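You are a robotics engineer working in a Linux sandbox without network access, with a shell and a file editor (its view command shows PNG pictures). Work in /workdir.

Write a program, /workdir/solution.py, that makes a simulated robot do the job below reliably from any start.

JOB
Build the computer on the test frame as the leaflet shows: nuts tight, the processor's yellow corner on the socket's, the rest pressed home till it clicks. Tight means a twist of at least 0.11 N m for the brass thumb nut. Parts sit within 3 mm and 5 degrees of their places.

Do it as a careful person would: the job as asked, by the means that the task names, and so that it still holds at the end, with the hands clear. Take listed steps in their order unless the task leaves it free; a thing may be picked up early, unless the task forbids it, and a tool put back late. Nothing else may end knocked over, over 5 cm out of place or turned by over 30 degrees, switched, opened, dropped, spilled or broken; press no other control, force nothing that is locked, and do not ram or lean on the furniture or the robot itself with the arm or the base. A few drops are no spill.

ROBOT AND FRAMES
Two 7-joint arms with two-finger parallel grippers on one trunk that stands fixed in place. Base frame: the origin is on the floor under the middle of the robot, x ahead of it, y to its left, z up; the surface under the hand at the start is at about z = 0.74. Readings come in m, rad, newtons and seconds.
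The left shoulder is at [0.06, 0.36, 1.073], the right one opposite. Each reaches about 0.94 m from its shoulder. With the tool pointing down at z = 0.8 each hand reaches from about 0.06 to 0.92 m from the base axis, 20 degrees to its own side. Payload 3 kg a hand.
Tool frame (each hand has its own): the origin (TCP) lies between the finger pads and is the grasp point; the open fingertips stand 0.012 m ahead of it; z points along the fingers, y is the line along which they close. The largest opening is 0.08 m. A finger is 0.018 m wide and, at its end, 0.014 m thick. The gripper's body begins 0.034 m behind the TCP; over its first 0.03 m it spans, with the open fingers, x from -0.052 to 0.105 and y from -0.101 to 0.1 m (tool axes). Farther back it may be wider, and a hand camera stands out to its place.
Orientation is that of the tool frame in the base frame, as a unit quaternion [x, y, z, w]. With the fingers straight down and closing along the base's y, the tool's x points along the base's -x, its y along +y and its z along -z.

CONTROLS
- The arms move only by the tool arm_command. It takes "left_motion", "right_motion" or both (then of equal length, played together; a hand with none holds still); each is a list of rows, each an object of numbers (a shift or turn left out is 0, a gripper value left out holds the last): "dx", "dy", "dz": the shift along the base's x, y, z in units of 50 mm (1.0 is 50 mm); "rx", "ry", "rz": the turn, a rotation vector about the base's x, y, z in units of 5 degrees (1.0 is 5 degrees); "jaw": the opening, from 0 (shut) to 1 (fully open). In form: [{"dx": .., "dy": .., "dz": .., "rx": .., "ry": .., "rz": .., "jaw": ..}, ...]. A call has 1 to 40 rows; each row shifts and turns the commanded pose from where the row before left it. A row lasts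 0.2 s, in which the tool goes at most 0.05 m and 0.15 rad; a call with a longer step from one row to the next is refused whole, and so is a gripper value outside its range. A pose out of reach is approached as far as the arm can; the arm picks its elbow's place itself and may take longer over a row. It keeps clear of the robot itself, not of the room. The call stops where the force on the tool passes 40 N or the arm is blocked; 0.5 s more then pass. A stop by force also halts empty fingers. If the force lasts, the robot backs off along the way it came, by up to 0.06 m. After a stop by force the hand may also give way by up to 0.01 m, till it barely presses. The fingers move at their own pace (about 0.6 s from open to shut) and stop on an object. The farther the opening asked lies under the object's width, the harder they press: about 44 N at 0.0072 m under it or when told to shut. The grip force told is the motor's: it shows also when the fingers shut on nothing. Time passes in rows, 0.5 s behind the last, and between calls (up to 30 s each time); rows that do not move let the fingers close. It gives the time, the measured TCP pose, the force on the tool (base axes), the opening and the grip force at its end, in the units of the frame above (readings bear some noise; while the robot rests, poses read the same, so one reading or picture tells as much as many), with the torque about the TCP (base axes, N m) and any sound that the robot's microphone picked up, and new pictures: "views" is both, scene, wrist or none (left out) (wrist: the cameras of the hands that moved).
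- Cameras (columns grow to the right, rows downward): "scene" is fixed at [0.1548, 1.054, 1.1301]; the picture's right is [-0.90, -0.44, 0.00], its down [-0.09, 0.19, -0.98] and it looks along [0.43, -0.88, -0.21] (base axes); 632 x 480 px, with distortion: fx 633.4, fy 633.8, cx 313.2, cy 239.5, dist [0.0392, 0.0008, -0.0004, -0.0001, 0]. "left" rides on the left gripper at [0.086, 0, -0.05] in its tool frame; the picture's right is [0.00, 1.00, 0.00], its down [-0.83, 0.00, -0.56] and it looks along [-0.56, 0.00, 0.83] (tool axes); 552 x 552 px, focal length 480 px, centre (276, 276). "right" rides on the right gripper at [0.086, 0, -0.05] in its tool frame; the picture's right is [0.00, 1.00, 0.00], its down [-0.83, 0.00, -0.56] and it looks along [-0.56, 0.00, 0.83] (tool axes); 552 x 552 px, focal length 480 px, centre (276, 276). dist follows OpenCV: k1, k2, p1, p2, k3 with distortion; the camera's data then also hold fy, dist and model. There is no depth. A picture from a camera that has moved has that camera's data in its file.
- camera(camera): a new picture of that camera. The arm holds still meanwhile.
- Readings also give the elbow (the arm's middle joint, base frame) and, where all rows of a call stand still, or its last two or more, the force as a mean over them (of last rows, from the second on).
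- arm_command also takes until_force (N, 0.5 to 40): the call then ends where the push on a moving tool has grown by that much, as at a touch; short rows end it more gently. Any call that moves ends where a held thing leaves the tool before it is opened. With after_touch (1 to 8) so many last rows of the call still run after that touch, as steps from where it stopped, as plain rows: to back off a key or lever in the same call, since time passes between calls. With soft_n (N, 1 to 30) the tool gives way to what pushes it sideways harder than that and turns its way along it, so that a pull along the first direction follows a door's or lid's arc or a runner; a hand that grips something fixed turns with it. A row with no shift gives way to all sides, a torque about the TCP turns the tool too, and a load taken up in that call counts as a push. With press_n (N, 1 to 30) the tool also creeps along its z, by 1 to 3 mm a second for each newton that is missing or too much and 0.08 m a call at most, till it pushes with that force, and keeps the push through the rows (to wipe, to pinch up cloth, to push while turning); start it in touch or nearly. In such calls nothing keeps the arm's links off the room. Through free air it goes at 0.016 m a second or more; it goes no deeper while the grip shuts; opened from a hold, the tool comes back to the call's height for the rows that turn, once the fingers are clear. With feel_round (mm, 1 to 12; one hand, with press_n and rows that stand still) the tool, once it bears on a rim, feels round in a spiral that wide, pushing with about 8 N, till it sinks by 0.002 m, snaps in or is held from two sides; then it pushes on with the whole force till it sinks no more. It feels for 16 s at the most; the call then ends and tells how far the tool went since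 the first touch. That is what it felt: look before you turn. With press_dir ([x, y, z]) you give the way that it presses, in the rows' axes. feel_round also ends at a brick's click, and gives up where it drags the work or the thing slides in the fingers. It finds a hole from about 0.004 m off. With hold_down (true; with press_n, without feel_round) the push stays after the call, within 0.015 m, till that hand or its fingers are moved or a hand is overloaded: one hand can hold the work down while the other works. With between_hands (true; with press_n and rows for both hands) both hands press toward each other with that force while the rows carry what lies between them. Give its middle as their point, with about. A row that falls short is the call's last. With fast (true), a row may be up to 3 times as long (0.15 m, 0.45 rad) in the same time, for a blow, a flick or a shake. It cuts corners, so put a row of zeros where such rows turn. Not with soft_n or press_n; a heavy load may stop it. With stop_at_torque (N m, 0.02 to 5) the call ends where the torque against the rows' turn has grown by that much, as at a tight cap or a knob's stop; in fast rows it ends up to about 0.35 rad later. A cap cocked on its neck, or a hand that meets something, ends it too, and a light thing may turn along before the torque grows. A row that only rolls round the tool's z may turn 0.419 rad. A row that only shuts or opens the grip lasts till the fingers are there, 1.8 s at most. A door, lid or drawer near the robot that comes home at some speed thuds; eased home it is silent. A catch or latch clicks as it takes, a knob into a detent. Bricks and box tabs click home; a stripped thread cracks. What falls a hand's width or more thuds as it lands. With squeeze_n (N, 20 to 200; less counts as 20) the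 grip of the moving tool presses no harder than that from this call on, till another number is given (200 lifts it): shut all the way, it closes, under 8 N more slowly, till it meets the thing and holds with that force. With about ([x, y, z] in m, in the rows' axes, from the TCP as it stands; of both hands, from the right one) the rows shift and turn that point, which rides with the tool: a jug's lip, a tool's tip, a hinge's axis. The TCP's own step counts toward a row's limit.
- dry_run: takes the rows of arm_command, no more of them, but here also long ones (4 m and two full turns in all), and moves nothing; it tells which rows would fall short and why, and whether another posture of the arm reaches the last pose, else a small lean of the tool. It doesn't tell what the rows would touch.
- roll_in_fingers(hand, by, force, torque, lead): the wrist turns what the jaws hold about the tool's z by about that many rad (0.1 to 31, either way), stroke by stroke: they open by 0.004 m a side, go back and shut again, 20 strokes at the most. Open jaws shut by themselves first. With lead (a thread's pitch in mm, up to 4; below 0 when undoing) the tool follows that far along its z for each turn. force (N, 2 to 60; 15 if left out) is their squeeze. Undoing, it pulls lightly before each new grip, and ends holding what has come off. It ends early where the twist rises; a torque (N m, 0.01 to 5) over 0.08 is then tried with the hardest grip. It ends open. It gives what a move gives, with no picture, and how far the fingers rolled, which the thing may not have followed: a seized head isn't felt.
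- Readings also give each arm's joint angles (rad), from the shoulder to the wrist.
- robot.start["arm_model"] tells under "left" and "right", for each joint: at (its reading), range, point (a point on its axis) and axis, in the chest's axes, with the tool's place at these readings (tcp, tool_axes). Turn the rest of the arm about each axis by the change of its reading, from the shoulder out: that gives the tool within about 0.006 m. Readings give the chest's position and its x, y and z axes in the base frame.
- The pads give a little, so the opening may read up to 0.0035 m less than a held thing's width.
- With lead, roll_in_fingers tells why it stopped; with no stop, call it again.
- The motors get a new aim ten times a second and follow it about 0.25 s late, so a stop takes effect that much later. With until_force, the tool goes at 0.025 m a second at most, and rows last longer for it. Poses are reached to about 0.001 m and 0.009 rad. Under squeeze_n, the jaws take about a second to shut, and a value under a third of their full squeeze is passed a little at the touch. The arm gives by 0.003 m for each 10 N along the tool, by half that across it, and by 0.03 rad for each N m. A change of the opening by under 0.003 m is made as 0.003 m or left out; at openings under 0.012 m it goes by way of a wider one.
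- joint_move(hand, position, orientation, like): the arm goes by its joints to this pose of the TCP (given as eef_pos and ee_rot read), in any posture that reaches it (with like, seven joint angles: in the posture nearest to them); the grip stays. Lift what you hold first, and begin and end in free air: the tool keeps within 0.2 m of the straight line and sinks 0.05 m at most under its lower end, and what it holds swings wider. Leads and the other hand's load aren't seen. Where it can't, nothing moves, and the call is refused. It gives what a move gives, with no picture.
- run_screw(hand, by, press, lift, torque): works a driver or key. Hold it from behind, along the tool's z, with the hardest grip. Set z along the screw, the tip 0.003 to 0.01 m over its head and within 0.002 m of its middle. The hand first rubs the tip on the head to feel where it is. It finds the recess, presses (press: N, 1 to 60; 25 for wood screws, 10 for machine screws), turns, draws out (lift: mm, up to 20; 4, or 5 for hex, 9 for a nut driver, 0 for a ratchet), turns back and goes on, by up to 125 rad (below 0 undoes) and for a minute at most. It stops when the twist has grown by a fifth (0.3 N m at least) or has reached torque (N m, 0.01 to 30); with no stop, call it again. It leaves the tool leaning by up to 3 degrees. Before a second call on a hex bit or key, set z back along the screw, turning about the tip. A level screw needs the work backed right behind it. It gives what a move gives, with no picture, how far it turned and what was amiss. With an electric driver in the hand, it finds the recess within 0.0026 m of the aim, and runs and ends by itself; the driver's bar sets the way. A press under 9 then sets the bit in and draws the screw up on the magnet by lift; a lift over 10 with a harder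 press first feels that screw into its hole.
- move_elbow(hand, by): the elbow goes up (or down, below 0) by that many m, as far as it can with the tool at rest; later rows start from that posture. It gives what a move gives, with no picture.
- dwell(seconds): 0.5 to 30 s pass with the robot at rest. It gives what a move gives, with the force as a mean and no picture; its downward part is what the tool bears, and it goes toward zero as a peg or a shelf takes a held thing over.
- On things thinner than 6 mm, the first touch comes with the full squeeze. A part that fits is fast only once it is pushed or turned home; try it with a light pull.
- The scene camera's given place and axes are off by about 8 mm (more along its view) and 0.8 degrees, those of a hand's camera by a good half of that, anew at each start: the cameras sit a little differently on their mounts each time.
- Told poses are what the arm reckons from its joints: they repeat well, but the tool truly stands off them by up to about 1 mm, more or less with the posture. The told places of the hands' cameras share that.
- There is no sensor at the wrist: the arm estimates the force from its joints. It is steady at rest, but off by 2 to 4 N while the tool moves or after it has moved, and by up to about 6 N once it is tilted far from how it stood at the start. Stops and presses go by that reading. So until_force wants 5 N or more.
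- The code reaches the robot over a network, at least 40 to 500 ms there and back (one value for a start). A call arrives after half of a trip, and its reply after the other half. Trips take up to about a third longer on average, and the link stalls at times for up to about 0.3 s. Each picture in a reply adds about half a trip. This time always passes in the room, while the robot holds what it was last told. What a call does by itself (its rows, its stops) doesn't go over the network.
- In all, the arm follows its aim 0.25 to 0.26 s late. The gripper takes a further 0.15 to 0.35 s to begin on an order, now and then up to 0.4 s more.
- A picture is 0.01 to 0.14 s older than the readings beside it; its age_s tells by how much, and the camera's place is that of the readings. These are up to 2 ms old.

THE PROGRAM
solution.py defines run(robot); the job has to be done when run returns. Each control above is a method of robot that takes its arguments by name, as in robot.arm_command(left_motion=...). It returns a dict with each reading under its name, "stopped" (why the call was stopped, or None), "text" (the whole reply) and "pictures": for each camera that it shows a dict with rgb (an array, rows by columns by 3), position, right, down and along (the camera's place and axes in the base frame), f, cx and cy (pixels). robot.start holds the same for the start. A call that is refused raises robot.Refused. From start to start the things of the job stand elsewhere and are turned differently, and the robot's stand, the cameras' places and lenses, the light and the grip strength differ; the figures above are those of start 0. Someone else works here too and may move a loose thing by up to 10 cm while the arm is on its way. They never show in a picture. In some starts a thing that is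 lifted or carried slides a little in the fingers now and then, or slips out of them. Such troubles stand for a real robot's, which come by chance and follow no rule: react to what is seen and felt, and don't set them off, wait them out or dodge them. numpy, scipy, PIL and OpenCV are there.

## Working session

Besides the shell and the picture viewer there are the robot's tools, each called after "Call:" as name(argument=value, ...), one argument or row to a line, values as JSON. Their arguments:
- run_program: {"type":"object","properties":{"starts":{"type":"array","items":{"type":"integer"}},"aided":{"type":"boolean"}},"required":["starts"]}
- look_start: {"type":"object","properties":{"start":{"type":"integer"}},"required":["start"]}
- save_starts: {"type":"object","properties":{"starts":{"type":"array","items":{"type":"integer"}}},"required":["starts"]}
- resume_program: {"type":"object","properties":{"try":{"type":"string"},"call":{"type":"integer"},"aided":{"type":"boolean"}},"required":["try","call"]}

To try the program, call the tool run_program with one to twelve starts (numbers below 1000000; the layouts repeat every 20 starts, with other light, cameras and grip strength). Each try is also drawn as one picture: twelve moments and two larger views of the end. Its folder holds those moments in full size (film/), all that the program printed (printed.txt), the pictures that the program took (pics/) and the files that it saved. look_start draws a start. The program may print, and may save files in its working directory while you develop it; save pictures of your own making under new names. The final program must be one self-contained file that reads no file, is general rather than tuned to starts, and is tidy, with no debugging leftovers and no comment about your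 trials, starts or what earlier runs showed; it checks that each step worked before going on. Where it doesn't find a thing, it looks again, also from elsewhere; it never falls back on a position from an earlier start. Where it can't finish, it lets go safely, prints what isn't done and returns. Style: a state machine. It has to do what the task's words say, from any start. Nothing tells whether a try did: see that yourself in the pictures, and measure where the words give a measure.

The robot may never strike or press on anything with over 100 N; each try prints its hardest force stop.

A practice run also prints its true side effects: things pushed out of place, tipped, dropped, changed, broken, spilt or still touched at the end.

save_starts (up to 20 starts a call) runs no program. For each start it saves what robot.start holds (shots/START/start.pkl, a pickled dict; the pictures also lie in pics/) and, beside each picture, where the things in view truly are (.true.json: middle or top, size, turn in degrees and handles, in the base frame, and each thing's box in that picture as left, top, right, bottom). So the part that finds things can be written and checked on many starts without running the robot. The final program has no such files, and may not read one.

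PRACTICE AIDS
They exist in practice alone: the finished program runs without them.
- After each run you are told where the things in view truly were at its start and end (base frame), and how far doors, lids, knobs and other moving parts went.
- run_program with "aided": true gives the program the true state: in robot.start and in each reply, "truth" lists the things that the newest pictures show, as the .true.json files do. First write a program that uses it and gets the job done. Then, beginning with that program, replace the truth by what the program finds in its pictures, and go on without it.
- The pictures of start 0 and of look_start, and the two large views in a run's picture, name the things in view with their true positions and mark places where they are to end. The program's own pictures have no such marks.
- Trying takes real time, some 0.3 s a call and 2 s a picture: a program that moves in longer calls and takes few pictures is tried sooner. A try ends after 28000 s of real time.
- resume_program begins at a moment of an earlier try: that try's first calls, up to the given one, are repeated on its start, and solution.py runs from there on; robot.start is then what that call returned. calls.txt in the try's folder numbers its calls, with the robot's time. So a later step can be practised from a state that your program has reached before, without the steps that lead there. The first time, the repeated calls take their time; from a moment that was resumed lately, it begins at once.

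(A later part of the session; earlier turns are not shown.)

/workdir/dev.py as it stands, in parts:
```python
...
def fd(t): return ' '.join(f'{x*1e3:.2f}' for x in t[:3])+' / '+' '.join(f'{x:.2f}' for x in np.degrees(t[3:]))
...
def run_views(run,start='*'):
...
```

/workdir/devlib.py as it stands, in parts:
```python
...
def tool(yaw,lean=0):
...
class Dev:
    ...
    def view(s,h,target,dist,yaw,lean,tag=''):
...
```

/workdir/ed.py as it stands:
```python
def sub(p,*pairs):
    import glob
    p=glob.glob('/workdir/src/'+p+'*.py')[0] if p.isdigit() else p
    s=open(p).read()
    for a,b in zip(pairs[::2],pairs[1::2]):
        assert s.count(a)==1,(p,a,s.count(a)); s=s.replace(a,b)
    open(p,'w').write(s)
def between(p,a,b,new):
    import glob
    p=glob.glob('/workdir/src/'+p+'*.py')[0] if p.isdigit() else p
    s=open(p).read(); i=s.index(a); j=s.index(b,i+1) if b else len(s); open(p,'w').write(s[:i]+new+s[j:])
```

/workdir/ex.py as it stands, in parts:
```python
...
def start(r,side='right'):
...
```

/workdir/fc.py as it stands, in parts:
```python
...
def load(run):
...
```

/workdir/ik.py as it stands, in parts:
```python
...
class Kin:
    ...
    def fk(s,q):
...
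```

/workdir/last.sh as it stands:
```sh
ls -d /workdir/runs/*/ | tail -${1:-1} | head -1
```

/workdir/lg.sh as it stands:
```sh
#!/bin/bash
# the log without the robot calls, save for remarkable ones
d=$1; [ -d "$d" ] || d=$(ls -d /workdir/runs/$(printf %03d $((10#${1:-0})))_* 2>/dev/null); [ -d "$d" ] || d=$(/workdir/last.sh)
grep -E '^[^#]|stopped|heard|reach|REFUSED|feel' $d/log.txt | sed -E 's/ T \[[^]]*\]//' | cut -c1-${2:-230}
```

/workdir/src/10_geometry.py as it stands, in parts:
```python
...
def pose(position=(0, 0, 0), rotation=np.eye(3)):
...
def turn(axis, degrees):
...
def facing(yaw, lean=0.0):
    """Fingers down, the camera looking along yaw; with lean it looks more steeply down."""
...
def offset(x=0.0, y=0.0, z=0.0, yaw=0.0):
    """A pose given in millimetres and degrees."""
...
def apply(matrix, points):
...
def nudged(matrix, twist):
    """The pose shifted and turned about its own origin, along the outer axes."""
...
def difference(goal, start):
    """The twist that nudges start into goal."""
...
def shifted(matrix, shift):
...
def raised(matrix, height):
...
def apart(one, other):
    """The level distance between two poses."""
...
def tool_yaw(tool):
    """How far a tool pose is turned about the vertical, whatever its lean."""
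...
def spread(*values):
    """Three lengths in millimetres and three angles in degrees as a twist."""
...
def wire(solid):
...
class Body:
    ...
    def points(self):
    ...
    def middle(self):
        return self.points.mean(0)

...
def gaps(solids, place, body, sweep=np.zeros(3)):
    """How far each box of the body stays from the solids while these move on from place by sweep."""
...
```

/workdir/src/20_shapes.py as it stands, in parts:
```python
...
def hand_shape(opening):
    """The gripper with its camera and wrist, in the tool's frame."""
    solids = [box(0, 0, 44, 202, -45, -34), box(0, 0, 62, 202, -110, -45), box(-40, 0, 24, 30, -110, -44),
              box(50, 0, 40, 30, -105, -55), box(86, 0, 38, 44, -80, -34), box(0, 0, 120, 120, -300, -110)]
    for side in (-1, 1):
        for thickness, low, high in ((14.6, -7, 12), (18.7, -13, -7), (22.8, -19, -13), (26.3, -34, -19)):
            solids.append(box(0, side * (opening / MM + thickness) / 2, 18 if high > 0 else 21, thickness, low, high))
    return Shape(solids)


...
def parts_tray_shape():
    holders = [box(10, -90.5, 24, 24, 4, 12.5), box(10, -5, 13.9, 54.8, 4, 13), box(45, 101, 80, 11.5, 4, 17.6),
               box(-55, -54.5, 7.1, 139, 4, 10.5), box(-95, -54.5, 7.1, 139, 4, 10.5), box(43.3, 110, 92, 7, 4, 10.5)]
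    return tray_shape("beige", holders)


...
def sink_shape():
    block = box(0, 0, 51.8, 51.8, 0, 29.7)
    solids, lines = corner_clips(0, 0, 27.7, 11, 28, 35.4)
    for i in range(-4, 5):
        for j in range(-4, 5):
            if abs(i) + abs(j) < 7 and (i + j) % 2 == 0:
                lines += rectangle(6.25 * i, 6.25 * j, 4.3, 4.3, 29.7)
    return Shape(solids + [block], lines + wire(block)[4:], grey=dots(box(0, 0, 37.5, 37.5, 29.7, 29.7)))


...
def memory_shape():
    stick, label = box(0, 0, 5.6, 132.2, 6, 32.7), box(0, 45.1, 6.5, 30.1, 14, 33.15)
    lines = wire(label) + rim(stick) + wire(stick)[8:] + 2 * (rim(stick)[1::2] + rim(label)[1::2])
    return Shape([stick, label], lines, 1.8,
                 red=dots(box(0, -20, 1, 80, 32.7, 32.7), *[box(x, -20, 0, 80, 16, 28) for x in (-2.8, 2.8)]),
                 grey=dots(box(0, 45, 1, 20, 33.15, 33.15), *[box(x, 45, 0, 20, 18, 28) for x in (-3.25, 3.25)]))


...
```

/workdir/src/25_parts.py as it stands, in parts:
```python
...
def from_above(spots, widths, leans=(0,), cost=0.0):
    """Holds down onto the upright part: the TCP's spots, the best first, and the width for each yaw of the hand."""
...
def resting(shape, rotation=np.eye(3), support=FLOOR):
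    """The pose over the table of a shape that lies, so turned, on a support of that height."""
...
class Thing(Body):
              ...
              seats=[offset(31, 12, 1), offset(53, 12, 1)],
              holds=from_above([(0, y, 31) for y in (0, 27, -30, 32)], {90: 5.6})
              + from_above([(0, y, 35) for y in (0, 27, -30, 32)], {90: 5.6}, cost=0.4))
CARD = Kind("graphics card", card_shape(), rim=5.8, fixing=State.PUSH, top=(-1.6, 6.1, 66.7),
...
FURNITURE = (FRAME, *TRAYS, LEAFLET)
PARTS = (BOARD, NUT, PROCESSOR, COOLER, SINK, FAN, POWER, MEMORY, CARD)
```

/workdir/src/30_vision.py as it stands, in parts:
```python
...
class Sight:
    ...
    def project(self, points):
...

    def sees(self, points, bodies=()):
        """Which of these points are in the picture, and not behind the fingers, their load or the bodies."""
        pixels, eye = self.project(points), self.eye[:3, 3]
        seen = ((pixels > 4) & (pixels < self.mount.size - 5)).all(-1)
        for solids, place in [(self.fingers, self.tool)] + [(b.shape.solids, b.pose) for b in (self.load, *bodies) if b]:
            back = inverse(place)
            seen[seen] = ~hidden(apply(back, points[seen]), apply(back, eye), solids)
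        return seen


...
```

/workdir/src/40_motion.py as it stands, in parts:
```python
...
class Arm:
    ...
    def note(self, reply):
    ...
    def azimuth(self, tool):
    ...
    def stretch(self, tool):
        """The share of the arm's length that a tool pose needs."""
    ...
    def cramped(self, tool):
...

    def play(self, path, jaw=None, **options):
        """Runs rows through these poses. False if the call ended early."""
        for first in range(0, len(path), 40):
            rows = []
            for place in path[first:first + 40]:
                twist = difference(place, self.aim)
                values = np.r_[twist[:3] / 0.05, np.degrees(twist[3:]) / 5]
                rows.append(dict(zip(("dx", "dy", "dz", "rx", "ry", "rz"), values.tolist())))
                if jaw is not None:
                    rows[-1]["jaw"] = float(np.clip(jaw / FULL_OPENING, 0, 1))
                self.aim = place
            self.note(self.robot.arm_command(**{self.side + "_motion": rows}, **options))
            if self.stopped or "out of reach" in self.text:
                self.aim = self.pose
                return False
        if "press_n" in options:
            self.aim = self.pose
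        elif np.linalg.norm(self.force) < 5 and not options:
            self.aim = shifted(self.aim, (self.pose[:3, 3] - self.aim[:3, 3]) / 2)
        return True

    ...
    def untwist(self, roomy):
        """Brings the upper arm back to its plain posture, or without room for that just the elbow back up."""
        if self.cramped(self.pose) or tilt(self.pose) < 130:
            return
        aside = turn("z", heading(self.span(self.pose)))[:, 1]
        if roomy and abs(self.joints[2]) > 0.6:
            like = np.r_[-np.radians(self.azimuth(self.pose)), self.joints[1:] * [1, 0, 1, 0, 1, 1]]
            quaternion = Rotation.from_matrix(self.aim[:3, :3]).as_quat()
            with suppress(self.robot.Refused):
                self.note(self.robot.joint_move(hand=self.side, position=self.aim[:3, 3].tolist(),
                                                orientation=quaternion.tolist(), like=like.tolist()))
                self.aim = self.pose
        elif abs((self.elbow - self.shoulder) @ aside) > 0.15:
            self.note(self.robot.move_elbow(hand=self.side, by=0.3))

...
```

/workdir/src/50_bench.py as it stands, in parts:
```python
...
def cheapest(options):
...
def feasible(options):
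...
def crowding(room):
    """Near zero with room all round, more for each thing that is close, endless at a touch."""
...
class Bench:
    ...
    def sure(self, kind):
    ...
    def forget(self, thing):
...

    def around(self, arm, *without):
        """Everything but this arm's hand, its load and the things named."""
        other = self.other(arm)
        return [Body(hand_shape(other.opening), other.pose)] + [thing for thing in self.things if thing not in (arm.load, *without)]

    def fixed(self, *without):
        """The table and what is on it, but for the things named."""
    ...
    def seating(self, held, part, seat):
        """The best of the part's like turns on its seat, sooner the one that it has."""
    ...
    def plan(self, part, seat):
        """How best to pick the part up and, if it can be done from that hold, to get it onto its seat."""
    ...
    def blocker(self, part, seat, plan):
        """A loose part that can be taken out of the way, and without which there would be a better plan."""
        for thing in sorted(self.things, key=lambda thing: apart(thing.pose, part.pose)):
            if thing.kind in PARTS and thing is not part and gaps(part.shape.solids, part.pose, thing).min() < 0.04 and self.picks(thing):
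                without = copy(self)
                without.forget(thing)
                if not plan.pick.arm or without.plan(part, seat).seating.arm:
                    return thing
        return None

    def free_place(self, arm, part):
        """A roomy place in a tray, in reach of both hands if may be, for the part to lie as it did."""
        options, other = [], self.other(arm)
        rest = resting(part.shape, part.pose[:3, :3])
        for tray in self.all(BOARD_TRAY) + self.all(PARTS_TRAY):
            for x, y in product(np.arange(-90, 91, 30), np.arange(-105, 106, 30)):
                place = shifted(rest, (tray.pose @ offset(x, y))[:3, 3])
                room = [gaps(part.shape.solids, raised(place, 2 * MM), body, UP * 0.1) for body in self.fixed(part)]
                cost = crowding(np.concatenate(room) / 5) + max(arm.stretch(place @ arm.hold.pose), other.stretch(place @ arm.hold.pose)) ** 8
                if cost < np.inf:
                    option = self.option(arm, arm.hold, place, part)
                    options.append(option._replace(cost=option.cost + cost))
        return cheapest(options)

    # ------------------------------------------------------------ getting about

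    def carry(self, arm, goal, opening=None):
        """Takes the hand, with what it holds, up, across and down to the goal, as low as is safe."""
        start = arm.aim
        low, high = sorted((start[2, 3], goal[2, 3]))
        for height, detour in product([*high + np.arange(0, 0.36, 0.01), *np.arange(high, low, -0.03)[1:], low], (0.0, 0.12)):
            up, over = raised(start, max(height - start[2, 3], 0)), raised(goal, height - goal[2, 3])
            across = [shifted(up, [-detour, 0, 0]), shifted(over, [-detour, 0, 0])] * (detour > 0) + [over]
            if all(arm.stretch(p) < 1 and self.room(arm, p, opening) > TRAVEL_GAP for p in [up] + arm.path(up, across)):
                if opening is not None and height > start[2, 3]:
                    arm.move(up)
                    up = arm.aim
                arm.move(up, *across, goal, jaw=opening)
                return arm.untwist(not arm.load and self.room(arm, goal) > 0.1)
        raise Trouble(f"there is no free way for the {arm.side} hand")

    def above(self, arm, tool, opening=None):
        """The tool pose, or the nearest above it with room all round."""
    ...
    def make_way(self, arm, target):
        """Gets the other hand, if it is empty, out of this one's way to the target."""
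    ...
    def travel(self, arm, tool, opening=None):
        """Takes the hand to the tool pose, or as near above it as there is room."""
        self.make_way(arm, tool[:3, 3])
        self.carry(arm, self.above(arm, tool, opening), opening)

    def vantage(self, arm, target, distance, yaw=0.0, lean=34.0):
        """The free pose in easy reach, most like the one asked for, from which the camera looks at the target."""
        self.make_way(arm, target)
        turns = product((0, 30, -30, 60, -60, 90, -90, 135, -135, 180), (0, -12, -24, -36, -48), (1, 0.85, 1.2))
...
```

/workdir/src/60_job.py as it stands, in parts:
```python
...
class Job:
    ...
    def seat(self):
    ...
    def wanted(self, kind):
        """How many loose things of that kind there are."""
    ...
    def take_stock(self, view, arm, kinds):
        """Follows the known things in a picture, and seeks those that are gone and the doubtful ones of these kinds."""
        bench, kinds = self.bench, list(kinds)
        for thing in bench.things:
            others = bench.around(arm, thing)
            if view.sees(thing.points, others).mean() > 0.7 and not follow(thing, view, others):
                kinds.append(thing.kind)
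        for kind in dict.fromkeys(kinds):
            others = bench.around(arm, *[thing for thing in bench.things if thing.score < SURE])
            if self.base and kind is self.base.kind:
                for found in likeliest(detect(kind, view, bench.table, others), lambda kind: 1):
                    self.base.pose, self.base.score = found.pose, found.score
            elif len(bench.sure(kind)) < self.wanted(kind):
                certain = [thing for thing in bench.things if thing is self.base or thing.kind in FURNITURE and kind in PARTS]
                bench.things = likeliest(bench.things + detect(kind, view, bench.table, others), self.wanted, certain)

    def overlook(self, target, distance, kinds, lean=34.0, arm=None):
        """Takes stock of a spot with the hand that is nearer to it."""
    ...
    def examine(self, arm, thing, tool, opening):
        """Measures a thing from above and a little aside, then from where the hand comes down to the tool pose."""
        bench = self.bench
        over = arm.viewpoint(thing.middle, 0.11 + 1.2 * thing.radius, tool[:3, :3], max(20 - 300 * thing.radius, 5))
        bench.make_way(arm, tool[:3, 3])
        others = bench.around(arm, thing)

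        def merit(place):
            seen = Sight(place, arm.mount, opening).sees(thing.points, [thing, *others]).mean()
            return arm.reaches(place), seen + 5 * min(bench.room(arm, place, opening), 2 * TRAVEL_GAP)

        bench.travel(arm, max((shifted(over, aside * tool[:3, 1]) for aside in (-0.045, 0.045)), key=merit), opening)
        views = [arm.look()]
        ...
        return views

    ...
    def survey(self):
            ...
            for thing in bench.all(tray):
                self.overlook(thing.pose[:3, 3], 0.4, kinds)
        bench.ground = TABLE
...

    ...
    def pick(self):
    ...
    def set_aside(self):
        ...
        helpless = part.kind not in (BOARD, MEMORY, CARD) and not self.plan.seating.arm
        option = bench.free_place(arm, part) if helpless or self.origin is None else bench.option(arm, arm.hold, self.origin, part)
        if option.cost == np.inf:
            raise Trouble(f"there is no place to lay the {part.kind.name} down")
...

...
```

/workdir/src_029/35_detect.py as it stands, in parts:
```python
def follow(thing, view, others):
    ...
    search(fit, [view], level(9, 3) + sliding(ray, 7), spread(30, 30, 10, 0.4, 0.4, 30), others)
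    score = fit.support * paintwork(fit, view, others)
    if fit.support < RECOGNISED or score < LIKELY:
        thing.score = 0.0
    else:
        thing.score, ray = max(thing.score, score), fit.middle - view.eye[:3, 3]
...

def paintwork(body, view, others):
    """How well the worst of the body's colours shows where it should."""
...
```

```bash
cd /workdir && ls runs | tail -8; cat runs/032_*/printed.txt | cut -c1-220 | head -60; cat ik.py | head -60
```

```text
029_start34
029_start35
030_start33
030_start34
030_start35
030_start36
031_start33
032_start33
 at [0.348, -0.4238, 0.8313] j [0.504, -0.154, -0.878, 3.021, -0.496, 0.255, -1.443] el [0.0942, -0.4139, 1.3932] []
go at [0.3995, -0.4207, 0.93] j [0.492, -0.475, -0.763, 2.852, -0.508, 0.714, -1.372] el [0.0061, -0.4531, 1.381] []
JM 89 0.0 at [0.4001, -0.4198, 0.9303] j [-0.145, -0.368, -0.035, 2.875, -0.019, 0.637, -1.714] el [0.0229, -0.358, 1.3982] []
   dry [0.305, -0.466, 0.765] s in reach
   dry [0.305, -0.4, 0.765] s in reach
   dry [0.295, -0.4, 0.765] would fall short: row 6 (row 6: joint 4 at its end (1 is at the shoulder); short by 0.011 m and 0.0 rad; another posture of the arm reaches
   dry [0.285, -0.466, 0.765] s in reach
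go at [0.3042, -0.4667, 0.8101] j [-1.628, -0.668, 1.696, 2.974, 1.48, 0.667, -2.908] el [0.1531, -0.1612, 1.315] []
go at [0.3998, -0.4192, 0.9298] j [-1.278, -0.887, 1.237, 2.791, 1.012, 1.04, -2.443] el [0.0691, -0.119, 1.2939] []
JM 89 0.4 at [0.3999, -0.4201, 0.9295] j [-0.403, -0.379, 0.262, 2.876, 0.162, 0.635, -1.841] el [0.0291, -0.3239, 1.3958] []
   dry [0.305, -0.466, 0.765] s in reach
   dry [0.305, -0.4, 0.765] s in reach
   dry [0.295, -0.4, 0.765] would fall short: row 6 (row 6: joint 4 at its end (1 is at the shoulder); short by 0.012 m and 0.0 rad; another posture of the arm reaches
   dry [0.285, -0.466, 0.765] s in reach
go at [0.3046, -0.4656, 0.8097] j [-1.658, -0.169, 1.573, 3.033, 1.033, 0.199, -2.66] el [0.147, -0.3139, 1.3838] []
go at [0.4002, -0.4209, 0.931] j [-1.164, -0.709, 1.117, 2.815, 0.853, 0.89, -2.335] el [0.0569, -0.1671, 1.3361] []
JM 89 0.9 at [0.4003, -0.4202, 0.9295] j [-0.794, -0.456, 0.709, 2.859, 0.466, 0.691, -2.058] el [0.0401, -0.263, 1.384] []
   dry [0.305, -0.466, 0.765] s in reach
   dry [0.305, -0.4, 0.765] s in reach
   dry [0.295, -0.4, 0.765] would fall short: row 6 (row 6: joint 4 at its end (1 is at the shoulder); short by 0.012 m and 0.0 rad; another posture of the arm reaches
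   dry [0.285, -0.466, 0.765] s in reach
go at [0.3039, -0.466, 0.8107] j [-1.642, -0.178, 1.56, 3.033, 1.051, 0.208, -2.672] el [0.1461, -0.311, 1.3841] []
go at [0.4008, -0.4189, 0.9298] j [-1.164, -0.709, 1.124, 2.813, 0.859, 0.887, -2.334] el [0.0579, -0.1669, 1.3359] []
JM -91 0.5 at [0.4, -0.4202, 0.9302] j [-0.548, -0.398, 0.428, 2.871, 0.267, 0.648, 1.223] el [0.032, -0.3029, 1.3931] []
   dry [0.305, -0.466, 0.765] s in reach
   dry [0.305, -0.4, 0.765] s in reach
   dry [0.295, -0.4, 0.765] would fall short: row 6 (row 6: joint 4 at its end (1 is at the shoulder); short by 0.011 m and 0.0 rad; another posture of the arm reaches
   dry [0.285, -0.466, 0.765] s in reach
go at [0.3046, -0.4659, 0.8097] j [-1.667, -0.168, 1.583, 3.033, 1.037, 0.195, 0.476] el [0.147, -0.3149, 1.384] []
go at [0.4007, -0.419, 0.9305] j [-1.162, -0.709, 1.122, 2.813, 0.853, 0.888, 0.806] el [0.0569, -0.167, 1.336] []
JM -91 -0.5 at [0.4001, -0.4204, 0.9298] j [0.154, -0.386, -0.375, 2.868, -0.23, 0.653, 1.576] el [0.0171, -0.3972, 1.395] []
   dry [0.305, -0.466, 0.765] s in reach
   dry [0.305, -0.4, 0.765] s in reach
   dry [0.295, -0.4, 0.765] would fall short: row 6 (row 6: joint 4 at its end (1 is at the shoulder); short by 0.012 m and 0.0 rad; another posture of the arm reaches
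   dry [0.285, -0.466, 0.765] s in reach
go at [0.305, -0.4657, 0.8108] j [-1.627, -0.62, 1.688, 2.978, 1.463, 0.618, 0.237] el [0.152, -0.174, 1.3249] []
go at [0.4002, -0.4196, 0.9301] j [-1.265, -0.869, 1.225, 2.796, 1.002, 1.021, 0.703] el [0.0672, -0.124, 1.298] []
from dev import *
class Kin:
    def __init__(s,m): s.m={k:np.array(v) for k,v in m.items()}; s.base=np.array([0,0,1.0728])
    def fk(s,q):
        T=np.eye(4); P=[]
        for a,p,d in zip(s.m['axis'],s.m['point'],q-s.m['at']):
            P.append(apply(T,p)+s.base); R=spin(a/np.linalg.norm(a)*d); T=T@pose(p-R@p,R)
        return shifted(T@pose(s.m['tcp'],s.m['tool_axes'].T),s.base),P
    def ik(s,tool,psi,q0):
        c=tool[:3,3]-.2104*tool[:3,2]; sh=s.m['point'][0]+s.base
        w=c+turn('z',heading(sh-c)+psi)[:,0]*.088
        def f(q):
            T,P=s.fk(q); return np.r_[difference(T,tool)*[1,1,1,.3,.3,.3],(P[4]-w)[:2]]
        r=least_squares(f,q0); return r.x,np.abs(r.fun).max(),s.fk(r.x)[1]
if __name__=='__main__':
    st=pickle.load(open('/workdir/shots/0/start.pkl','rb')); K=Kin(st['arm_model']['right'])
    print(fmt(K.fk(np.array([0.504, -0.154, -0.878, 3.021, -0.496, 0.255, -1.443]))[0]))
    for z in (.765,.81,.9):
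      tool=pose([.305,-.466,z],facing(89))
      for sg in (1,-1):
        q=np.array([-.4,-.2,0,3.0,0,.2,-1.5])
        for psi in np.arange(0,121,15)*sg:
            q,e,P=K.ik(tool,psi,q); print(z,psi,np.round(q,2),round(e,4),np.round(P[3],3))
```

```bash
cd /workdir && cat > t.py <<'E'
from ik import *
st=pickle.load(open('/workdir/shots/0/start.pkl','rb')); K=Kin(st['arm_model']['right'])
for a,b in (([0.492, -0.475, -0.763, 2.852, -0.508, 0.714, -1.372],[-0.403, -0.379, 0.262, 2.876, 0.162, 0.635, -1.841]),([-1.278, -0.887, 1.237, 2.791, 1.012, 1.04, -2.443],[-0.403, -0.379, 0.262, 2.876, 0.162, 0.635, -1.841])):
    a,b=np.array(a),np.array(b); T0=K.fk(a)[0]
    for s in (.25,.5,.75,1): print(fd(difference(K.fk(a+(b-a)*s)[0],T0)))
E
python3 t.py; ./lg.sh runs/030_start36 200 | grep -v "settled\|follow\|detect\|elbow\|move by\|examine" | awk '/find:memory/{p=1} p' | head -90
```

```text
3.17 -0.90 13.42 / -0.21 -1.17 -0.13
4.23 -0.77 17.37 / -0.42 -1.55 -0.19
3.42 -0.10 12.38 / -0.39 -1.23 -0.24
0.53 0.85 -0.32 / 0.07 -0.40 -0.38
2.91 4.58 31.27 / -0.28 -2.27 0.06
3.32 3.01 40.26 / 0.08 -3.01 -0.18
2.90 0.06 28.37 / 0.37 -2.25 -0.31
-0.00 -0.77 -0.08 / 0.04 -0.31 -0.01
== find:memory module try 0 real 844 call 396
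== pick:memory module try 0 real 850 call 399
    plan 0.31 right hold 0.00 -30.00 31.00 / 90.00 0.00 0.00 open 17.6 yaw 3 | none | 1.85 right hold 0.00 -30.00 31.00 / 90.00 0.00 0.00 open 17.6 yaw -7
    measure_base base 2v 0.56/0.54 @ 638.82 -20.26 765.05 / -97.49 0.03 -0.01 d -0.21 -1.61 0.06 / 0.03 0.00 -0.18 0.6s
    grip 0.21 -0.03 -0.16 / -0.16 0.16 0.14 seen 0.18 -0.03 -0.72 / -0.16 0.26 0.14 0.46
== insert:memory module try 0 real 875 call 415
    watch_load memory module 1v 0.46 @ 647.48 -52.79 823.52 / -96.87 -0.38 3.96 d 0.70 -0.08 6.00 / -0.46 -3.93 0.06 0.0s
    watch_load memory module 1v 0.34 @ 645.26 -51.94 784.27 / -97.20 0.26 -1.28 d -1.35 0.11 -0.23 / 0.22 0.94 -0.09 0.0s
    watch_load memory module 1v 0.48 @ 642.47 -51.54 783.98 / -96.97 0.15 -2.40 d -4.14 0.51 -0.52 / 0.25 2.06 0.14 0.3s
    insert base 3v 0.53/0.42 @ 638.44 -20.08 765.07 / -97.50 0.04 0.02 d -0.38 0.19 0.02 / 0.04 -0.02 -0.01 0.1s
    on seat memory module -0.30 -1.20 10.91 / 0.53 -0.15 0.25 0.56
#430 t=890 r arm_ motion=3 ress_n=8 ss_dir=[0, 0, -1] _round=2 | 616.4 -46.9 797.3 ypr -7.9 2.0 -0.4 F [0.2, 0.3, -0.1] w 5.4/30 the right tool went since the first touch: [-0.0034, 0.0015, -0.0061] s
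    on seat memory module -1.12 -4.96 4.56 / -0.39 -0.20 -0.32 0.56
!! TROUBLE insert the memory module does not go in
== recover:memory module try 1 real 921 call 430
== insert:memory module try 1 real 924 call 431
    insert base 3v 0.51/0.39 @ 638.58 -19.34 765.12 / -97.53 0.03 -0.00 d 0.14 0.73 0.05 / 0.03 -0.00 -0.03 0.1s
    on seat memory module -0.35 -0.14 5.16 / -0.01 0.09 0.47 0.56
#442 t=918 r arm_ motion=3 ress_n=8 ss_dir=[0, 0, -1] _round=3 | 617.5 -49.5 797.2 ypr -7.3 1.7 0.8 F [1.3, 2.0, 2.7] w 5.4/30 the right tool went since the first touch: [-0.0035, -0.0017, -0.0004] st
    on seat memory module 1.26 -3.38 4.58 / 0.21 0.98 0.07 0.56
!! TROUBLE insert the memory module does not go in
== recover:memory module try 2 real 966 call 442
== insert:memory module try 2 real 969 call 443
    insert base 3v 0.51/0.41 @ 639.06 -20.49 765.15 / -97.53 0.10 0.01 d 0.49 -1.15 0.02 / 0.10 -0.02 -0.01 0.1s
    on seat memory module -0.29 0.09 4.94 / 0.23 -0.04 0.25 0.56
#458 t=945 r arm_ motion=3 ress_n=8 ss_dir=[0, 0, -1] _round=4 | 621.3 -49.9 797.6 ypr -7.2 1.5 0.5 F [0.4, 1.2, 1.3] w 5.4/30 the right tool went since the first touch: [-0.0002, -0.0008, -0.0001] st
    on seat memory module 0.18 -0.12 5.02 / 0.33 0.65 0.20 0.56
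!! TROUBLE insert the memory module does not go in
== recover:memory module try 3 real 1007 call 458
== set_aside:memory module try 3 real 1010 call 459
    on seat memory module 153.55 -45.48 -17.12 / 10.32 0.09 0.35 0.56
== find:memory module try 4 real 1019 call 464
== pick:memory module try 4 real 1023 call 467
    plan 0.87 right hold 0.00 -30.00 31.00 / 90.00 0.00 0.00 open 17.6 yaw 3 | none | 2.31 right hold 0.00 -30.00 31.00 / 90.00 0.00 0.00 open 17.6 yaw -8
    measure_base base 2v 0.55/0.53 @ 639.83 -20.14 765.02 / -97.51 0.01 0.04 d 0.77 0.35 -0.12 / 0.00 -0.04 0.03 0.7s
    grip -0.18 0.15 -0.15 / 0.07 0.02 0.05 seen 0.68 0.15 -2.26 / 0.07 -1.26 0.05 0.36
== insert:memory module try 4 real 1043 call 481
    watch_load memory module 1v 0.39 @ 646.70 -52.11 820.20 / -97.52 -0.04 0.26 d -0.54 0.18 0.90 / 0.14 0.76 -0.02 0.0s
    insert base 3v 0.52/0.44 @ 639.76 -20.30 765.07 / -97.56 0.09 0.04 d -0.07 -0.16 0.05 / 0.08 -0.05 -0.05 0.2s
    on seat memory module -0.16 0.48 2.70 / 0.15 0.04 0.23 0.43
== inspect:memory module try 4 real 1063 call 492
    inspect base 2v 0.45/0.36 @ 640.43 -20.43 764.57 / -97.42 0.02 -0.03 d 0.67 -0.13 -0.50 / 0.02 0.03 0.14 0.2s
    on seat memory module -0.02 -2.21 6.37 / 0.17 0.06 0.55 0.55
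== push:memory module try 4 real 1069 call 497
#509 t=1032 r arm_ motion=2 views=none | 646.6 -51.4 811.7 ypr -7.6 0.1 -0.0 F [-2.5, -0.1, 12.4] w 0.0/23 heard: snap
== inspect:memory module try 4 real 1084 call 510
    inspect base 2v 0.45/0.26 @ 639.02 -19.54 764.55 / -97.39 0.04 0.00 d -1.41 0.89 -0.02 / 0.04 -0.01 0.03 0.2s
    on seat memory module -0.49 0.88 -1.22 / -0.26 -0.36 0.61 0.67
== choose:memory module try 4 real 1090 call 515
== find:memory module try 0 real 1090 call 515
== pick:memory module try 0 real 1094 call 518
    plan 0.21 right hold 0.00 0.00 31.00 / 90.00 0.00 0.00 open 17.6 yaw 3 | none | none
    grip -0.61 -0.23 -0.26 / -0.08 -0.40 0.26 seen 0.51 -0.23 -3.60 / -0.08 -1.79 0.26 0.45
== set_aside:memory module try 0 real 1109 call 527
    on seat memory module 171.50 -39.50 -19.99 / 10.11 0.33 -0.28 0.54
== find:memory module try 1 real 1116 call 532
== pick:memory module try 1 real 1120 call 535
    plan 0.20 right hold 0.00 0.00 31.00 / 90.00 0.00 0.00 open 17.6 yaw 3 | none | none
    grip 0.11 -0.24 -0.27 / -0.07 -0.10 0.22 seen 1.12 -0.24 -3.83 / -0.07 -1.55 0.22 0.51
== set_aside:memory module try 1 real 1134 call 544
    on seat memory module 171.67 -39.27 -21.47 / 10.38 0.42 -0.23 0.57
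== find:memory module try 2 real 1143 call 549
== pick:memory module try 2 real 1148 call 552
    plan 0.21 right hold 0.00 0.00 31.00 / 90.00 0.00 0.00 open 17.6 yaw 3 | none | none
    grip -0.04 -0.19 -0.18 / -0.07 -0.30 0.24 seen 0.92 -0.19 -3.18 / -0.07 -1.62 0.24 0.4
== set_aside:memory module try 2 real 1163 call 561
    on seat memory module 171.75 -39.33 -18.06 / 10.13 0.54 -0.26 0.56
== find:memory module try 3 real 1173 call 566
== pick:memory module try 3 real 1178 call 569
    plan 0.19 right hold 0.00 0.00 31.00 / 90.00 0.00 0.00 open 17.6 yaw 3 | none | none
    grip 0.08 -0.15 -0.28 / 0.08 -0.12 0.23 seen 0.66 -0.15 -2.08 / 0.08 -0.83 0.23 0.49
== set_aside:memory module try 3 real 1197 call 580
    on seat memory module 171.36 -40.25 -20.67 / 10.60 0.50 -0.32 0.55
== find:memory module try 4 real 1204 call 585
== pick:memory module try 4 real 1209 call 588
    plan 0.21 right hold 0.00 0.00 31.00 / 90.00 0.00 0.00 open 17.6 yaw 3 | none | none
    grip 0.30 -0.25 -0.29 / -0.23 -0.19 0.25 seen 1.22 -0.25 -3.84 / -0.23 -1.49 0.25 0.49
== set_aside:memory module try 4 real 1224 call 597
    on seat memory module 171.27 -39.88 -21.35 / 10.01 0.59 -0.15 0.58
== find:memory module try 5 real 1232 call 602
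== pick:memory module try 5 real 1236 call 605
    plan 0.21 right hold 0.00 0.00 31.00 / 90.00 0.00 0.00 open 17.6 yaw 3 | none | none
    grip 0.44 -0.18 0.03 / 0.11 -0.02 0.31 seen 0.83 -0.18 -1.71 / 0.11 -0.57 0.31 0.49
== set_aside:memory module try 5 real 1249 call 614
    on seat memory module 171.50 -40.17 -21.28 / 10.41 0.13 -0.32 0.57
== find:memory module try 6 real 1255 call 619
== pick:memory module try 6 real 1259 call 622
    plan 0.21 right hold 0.00 0.00 31.00 / 90.00 0.00 0.00 open 17.6 yaw 3 | none | none
    grip 0.06 -0.14 -0.93 / -0.04 -0.32 0.08 seen 0.97 -0.14 -4.21 / -0.04 -1.93 0.08 0.46
== set_aside:memory module try 6 real 1273 call 631
```

```bash
cd /workdir && cat tools.py | head -30; grep -n "shot" runs/030_start36/log.txt | awk -F: '$1>0' | grep memory | head -30; cat > t.py <<'E'
from fd import *
S,V,j=run_views(30,36)
idx=[i for i,s in enumerate(S) if 'memory' in s['tag']][:18]
print([(i,S[i]['tag'],S[i]['call']) for i in idx])
ims=[S[i]['rgb'] for i in idx[3:9]]
cv2.imwrite('m.png',cv2.cvtColor(np.vstack([np.hstack(ims[:3]),np.hstack(ims[3:])]),cv2.COLOR_RGB2BGR))
E
python3 t.py
```

```text
import numpy as np, cv2, pickle, json
from PIL import Image
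def mont(ims, cols, name, size=None):
    ims=[np.asarray(Image.open(i).convert('RGB')) if isinstance(i,str) else i for i in ims]
    if size: ims=[cv2.resize(i,size,interpolation=cv2.INTER_AREA if size[0]<i.shape[1] else cv2.INTER_CUBIC) for i in ims]
    h=max(i.shape[0] for i in ims); w=max(i.shape[1] for i in ims)
    rows=(len(ims)+cols-1)//cols
    M=np.zeros((rows*h,cols*w,3),np.uint8)
    for k,i in enumerate(ims):
        M[k//cols*h:k//cols*h+i.shape[0],k%cols*w:k%cols*w+i.shape[1]]=i
    Image.fromarray(M).save(name)
609:#399 shot 101 right find:memory module
615:#403 shot 102 right pick:memory module
618:#406 shot 103 right pick:memory module
621:#408 shot 104 right pick:memory module
624:#410 shot 105 right pick:memory module
632:#414 shot 106 right pick:memory module
637:#417 shot 107 right insert:memory module
640:#419 shot 108 right insert:memory module
663:#433 shot 109 right insert:memory module
665:#435 shot 110 right insert:memory module
682:#445 shot 111 right insert:memory module
684:#447 shot 112 right insert:memory module
714:#467 shot 113 right find:memory module
718:#469 shot 114 right pick:memory module
721:#472 shot 115 right pick:memory module
724:#474 shot 116 right pick:memory module
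727:#476 shot 117 right pick:memory module
735:#480 shot 118 right pick:memory module
740:#483 shot 119 right insert:memory module
743:#485 shot 120 right insert:memory module
757:#495 shot 121 right inspect:memory module
760:#497 shot 122 right inspect:memory module
783:#513 shot 123 right inspect:memory module
786:#515 shot 124 right inspect:memory module
795:#518 shot 125 right find:memory module
799:#520 shot 126 right pick:memory module
802:#522 shot 127 right pick:memory module
810:#526 shot 128 right pick:memory module
824:#535 shot 129 right find:memory module
828:#537 shot 130 right pick:memory module
[(101, 'find:memory module', 399), (102, 'pick:memory module', 403), (103, 'pick:memory module', 406), (104, 'pick:memory module', 408), (105, 'pick:memory module', 410), (106, 'pick:memory module', 414), (107, 'insert:memory module', 417), (108, 'insert:memory module', 419), (109, 'insert:memory module', 433), (110, 'insert:memory module', 435), (111, 'insert:memory module', 445), (112, 'insert:memory module', 447), (113, 'find:memory module', 467), (114, 'pick:memory module', 469), (115, 'pick:memory module', 472), (116, 'pick:memory module', 474), (117, 'pick:memory module', 476), (118, 'pick:memory module', 480)]
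```

View /workdir/m.png

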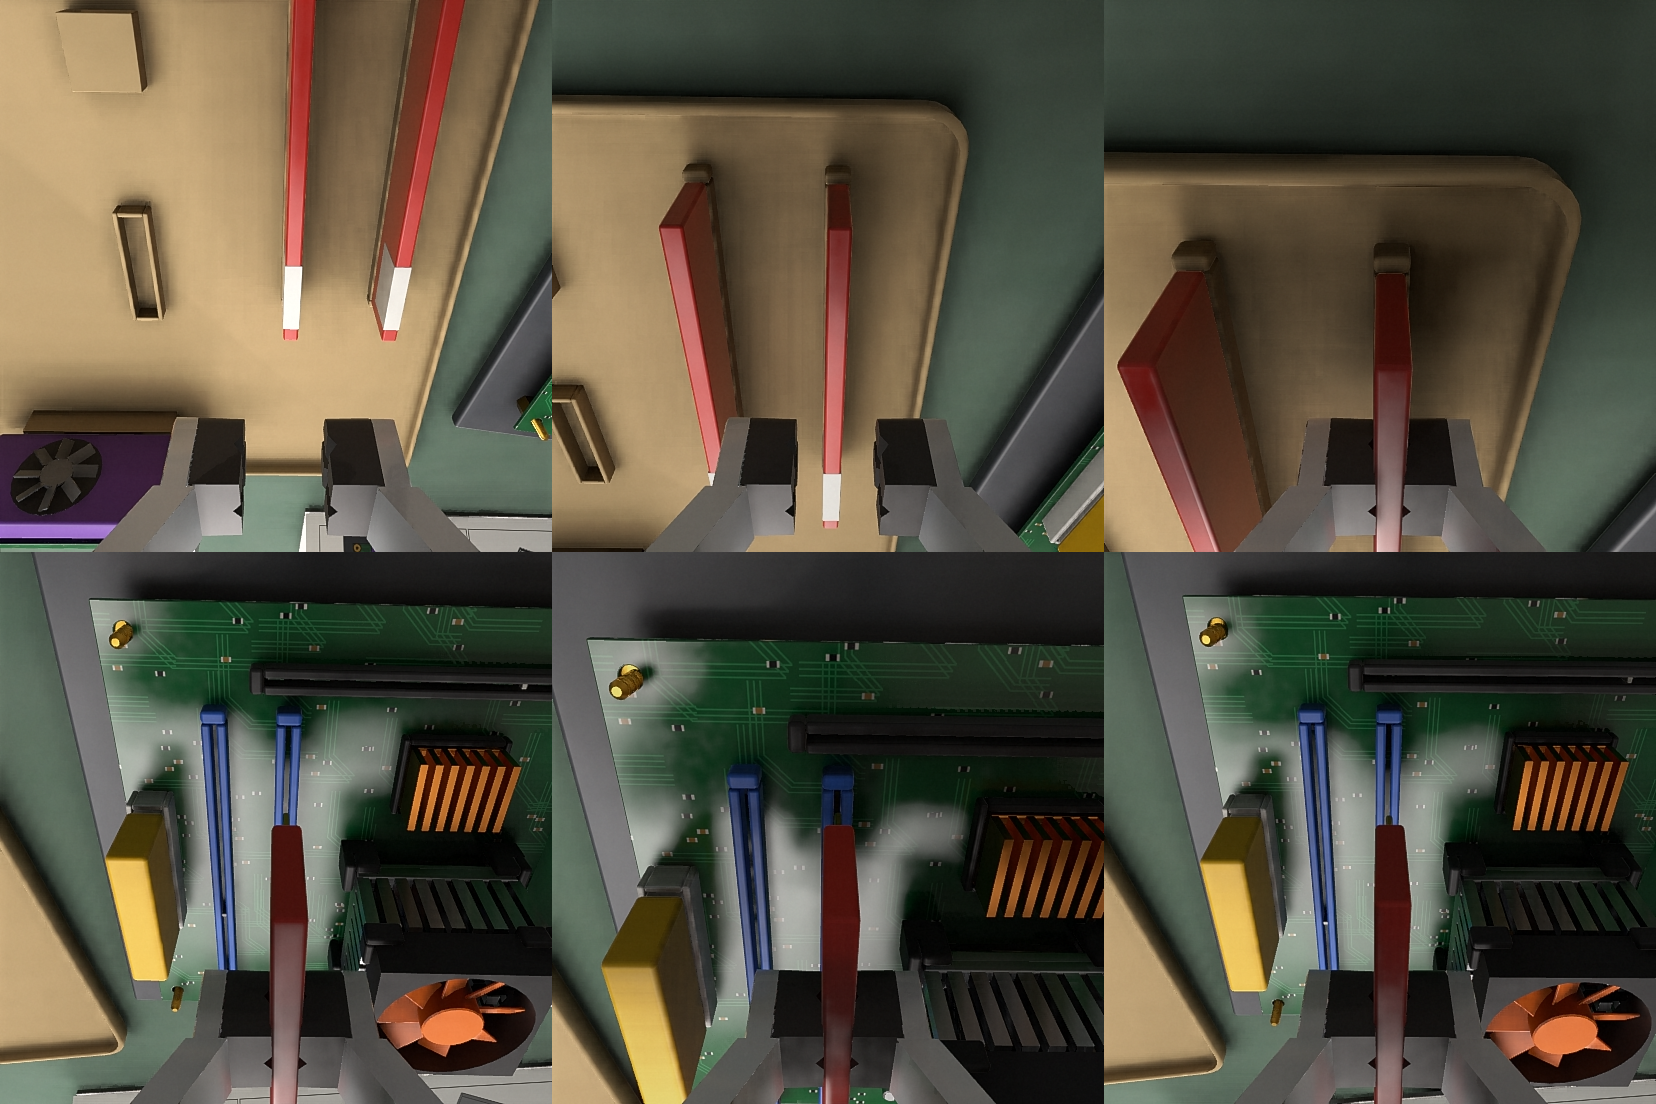

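```bash
cd /workdir && cp -r src src_030 && cat > e.py <<'E'
from ed import *
# shapes
sub('20','''            if abs(i) + abs(j) < 7 and (i + j) % 2 == 0:''','''            if max(abs(i), abs(j)) == 4 and min(abs(i), abs(j)) < 3:''',
 '((14.6, -7, 12),','((14.2, -7, 12),',
 '''    lines = wire(label) + rim(stick) + wire(stick)[8:] + 2 * (rim(stick)[1::2] + rim(label)[1::2])''',
 '''    lines = wire(label) + rim(stick) + wire(stick)[8:] + 2 * (rim(stick)[1::2] + rim(label)[1::2] + rim(stick, 0)[1::2])''',
 '''box(43.3, 110, 92, 7, 4, 10.5)]
''','''box(43.3, 110, 92, 7, 4, 10.5)]
    holders += [box(x, -54.5 + side * 68, 7.1, 3.5, 4, 14.7) for x in (-55, -95) for side in (-1, 1)]
''')
sub('10','''        return self.points.mean(0)''','''        return apply(self.pose, (self.shape.points.min(0) + self.shape.points.max(0)) / 2)''')
sub('25','''holds=from_above([(0, y, 31) for y in (0, 27, -30, 32)], {90: 5.6})
              + from_above([(0, y, 35) for y in (0, 27, -30, 32)], {90: 5.6}, cost=0.4))''',
'''holds=from_above([(0, y, 31) for y in (0, 27, -30, 32, -47)], {90: 5.6})
              + from_above([(0, y, 35) for y in (0, 27, -30, 32, -47)], {90: 5.6}, cost=0.4))''',
'''PARTS = (''','''SLOTTED = (MEMORY, CARD)
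PARTS = (''')
# motion
between('40','    def play(','        if "press_n" in options','''    def play(self, path, jaw=None, **options):
        """Runs rows through these poses. False if the call ended early."""
        steps = []
        for start, goal in zip([self.aim] + path, path):
            twist = difference(goal, start)
            count = int(np.linalg.norm(twist[:3]) / 0.049) + 1
            row = dict(zip(("dx", "dy", "dz", "rx", "ry", "rz"), (twist / spread(50, 50, 50, 5, 5, 5) / count).tolist()))
            if jaw is not None:
                row["jaw"] = float(np.clip(jaw / FULL_OPENING, 0, 1))
            steps += [(row, nudged(start, twist * (k + 1) / count)) for k in range(count)]
        for first in range(0, len(steps), 40):
            rows, places = zip(*steps[first:first + 40])
            self.note(self.robot.arm_command(**{self.side + "_motion": list(rows)}, **options))
            self.aim = places[-1]
            if self.stopped or "out of reach" in self.text:
                self.aim = self.pose
                return False
''')
between('40','        if roomy and abs(self.joints[2])','            quaternion =','''        if roomy and not -0.3 < self.joints[2] < 0.8:
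            like = np.r_[-self.sign * np.radians(self.azimuth(self.pose)) - 0.3, self.joints[1], 0.3, self.joints[3], 0.2, self.joints[5:]]
''')
# bench
sub('50','return arm.untwist(not arm.load and self.room(arm, goal) > 0.1)','return arm.untwist(not arm.load and self.room(arm, goal) > 0.07)',
'''        self.make_way(arm, tool[:3, 3])
        self.carry(arm, self.above(arm, tool, opening), opening)
''','''        self.make_way(arm, tool[:3, 3])
        if arm.cramped(tool) and not arm.load and (arm.joints[2] < -0.3 or not arm.cramped(arm.pose) and apart(tool, arm.pose) > 0.15):
            porch = np.r_[arm.shoulder[:2], self.table + 0.22] + turn("z", arm.azimuth(tool))[:, 0] * (CRAMPED + 0.07)
            self.carry(arm, self.above(arm, pose(porch, facing(tool_yaw(tool))), opening), opening)
        self.carry(arm, self.above(arm, tool, opening), opening)
''',
'''"""Takes the hand to the tool pose, or as near above it as there is room."""''','''"""Takes the hand to the tool pose, or as near above it as there is room; close to the shoulder, from farther out."""''')
between('50','    def free_place(','    # ------------------------------------------------------------ getting about','''    def free_place(self, arm, part, seat):
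        """A roomy place in a tray for the held part to lie as it did: if may be, one from which it can get to the seat."""
        options, bodies = [], self.fixed(part)
        for tray, yaw in product(self.all(BOARD_TRAY) + self.all(PARTS_TRAY), (0, 90)):
            rest = resting(part.shape, turn("z", yaw) @ part.pose[:3, :3])
            for x, y in product(np.arange(-90, 91, 30), np.arange(-110, 111, 27.5)):
                place = shifted(rest, (tray.pose @ offset(x, y))[:3, 3])
                room = [gaps(part.shape.solids, raised(place, 2 * MM), body, UP * 0.1) for body in bodies]
                cost = crowding(np.concatenate(room) / 5) + max(either.stretch(place @ arm.hold.pose) for either in self.arms) ** 8
                if cost < np.inf:
                    option = self.option(arm, arm.hold, place, part)
                    options.append(option._replace(cost=option.cost + cost + yaw / 900))
        for option in feasible(options)[:30] * (seat is not None):
            laid = Thing(part.kind, option.place)
            if self.without(part, laid).plan(laid, seat).seating.arm:
                return option
        return cheapest(options)

''')
sub('50','''                without = copy(self)
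                without.forget(thing)
                if not plan.pick.arm or without.plan(part, seat).seating.arm:''','''                if not plan.pick.arm or self.without(thing).plan(part, seat).seating.arm:''',
'''    def around(self''','''    def without(self, thing, *instead):
        """The bench as it would be with a thing gone or replaced."""
        bench = copy(self)
        bench.things = [other for other in self.things if other is not thing] + list(instead)
        return bench

    def around(self''')
sub('60','''        option = bench.free_place(arm, part) if helpless or self.origin is None else bench.option(arm, arm.hold, self.origin, part)
''','''        if helpless or self.origin is None:
            option = bench.free_place(arm, part, self.seat if part.kind is self.todo[0][0] else None)
        else:
            option = bench.option(arm, arm.hold, self.origin, part)
''',
'elif len(bench.sure(kind)) < self.wanted(kind):','elif kind in TRAYS or len(bench.sure(kind)) < self.wanted(kind):',
'''                self.overlook(thing.pose[:3, 3], 0.4, kinds)''','''                thing.score = 0.0
                self.overlook(thing.pose[:3, 3], 0.4, [tray, *kinds])''',
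'max(20 - 300 * thing.radius, 5)','max(20 - 450 * thing.radius, 0)')
sub('35','''    score = fit.support * paintwork(fit, view, others)
''','''    score = fit.support * paintwork(fit, view, others) * view.frames(fit.points).mean()
''')
sub('30','''    def sees(self, points, bodies=()):
        """Which of these points are in the picture, and not behind the fingers, their load or the bodies."""
        pixels, eye = self.project(points), self.eye[:3, 3]
        seen = ((pixels > 4) & (pixels < self.mount.size - 5)).all(-1)
''','''    def frames(self, points):
        pixels = self.project(points)
        return ((pixels > 4) & (pixels < self.mount.size - 5)).all(-1)

    def sees(self, points, bodies=()):
        """Which of these points are in the picture, and not behind the fingers, their load or the bodies."""
        seen, eye = self.frames(points), self.eye[:3, 3]
''')
E
python3 e.py && python3 -c "import dev" && ls runs/*/ck*.pkl | wc -l; ls -d runs/02[5-9]* runs/03*
```

```text
507
runs/025_start10
runs/026_start20
runs/026_start21
runs/026_start22
runs/026_start23
runs/026_start24
runs/026_start25
runs/026_start26
runs/026_start27
runs/026_start28
runs/026_start29
runs/026_start31
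runs/026_start32
runs/027_start20
runs/027_start24
runs/027_start27
runs/027_start30
runs/028_start34
runs/029_start27
runs/029_start30
runs/029_start34
runs/029_start35
runs/030_start33
runs/030_start34
runs/030_start35
runs/030_start36
runs/031_start33
runs/032_start33
```

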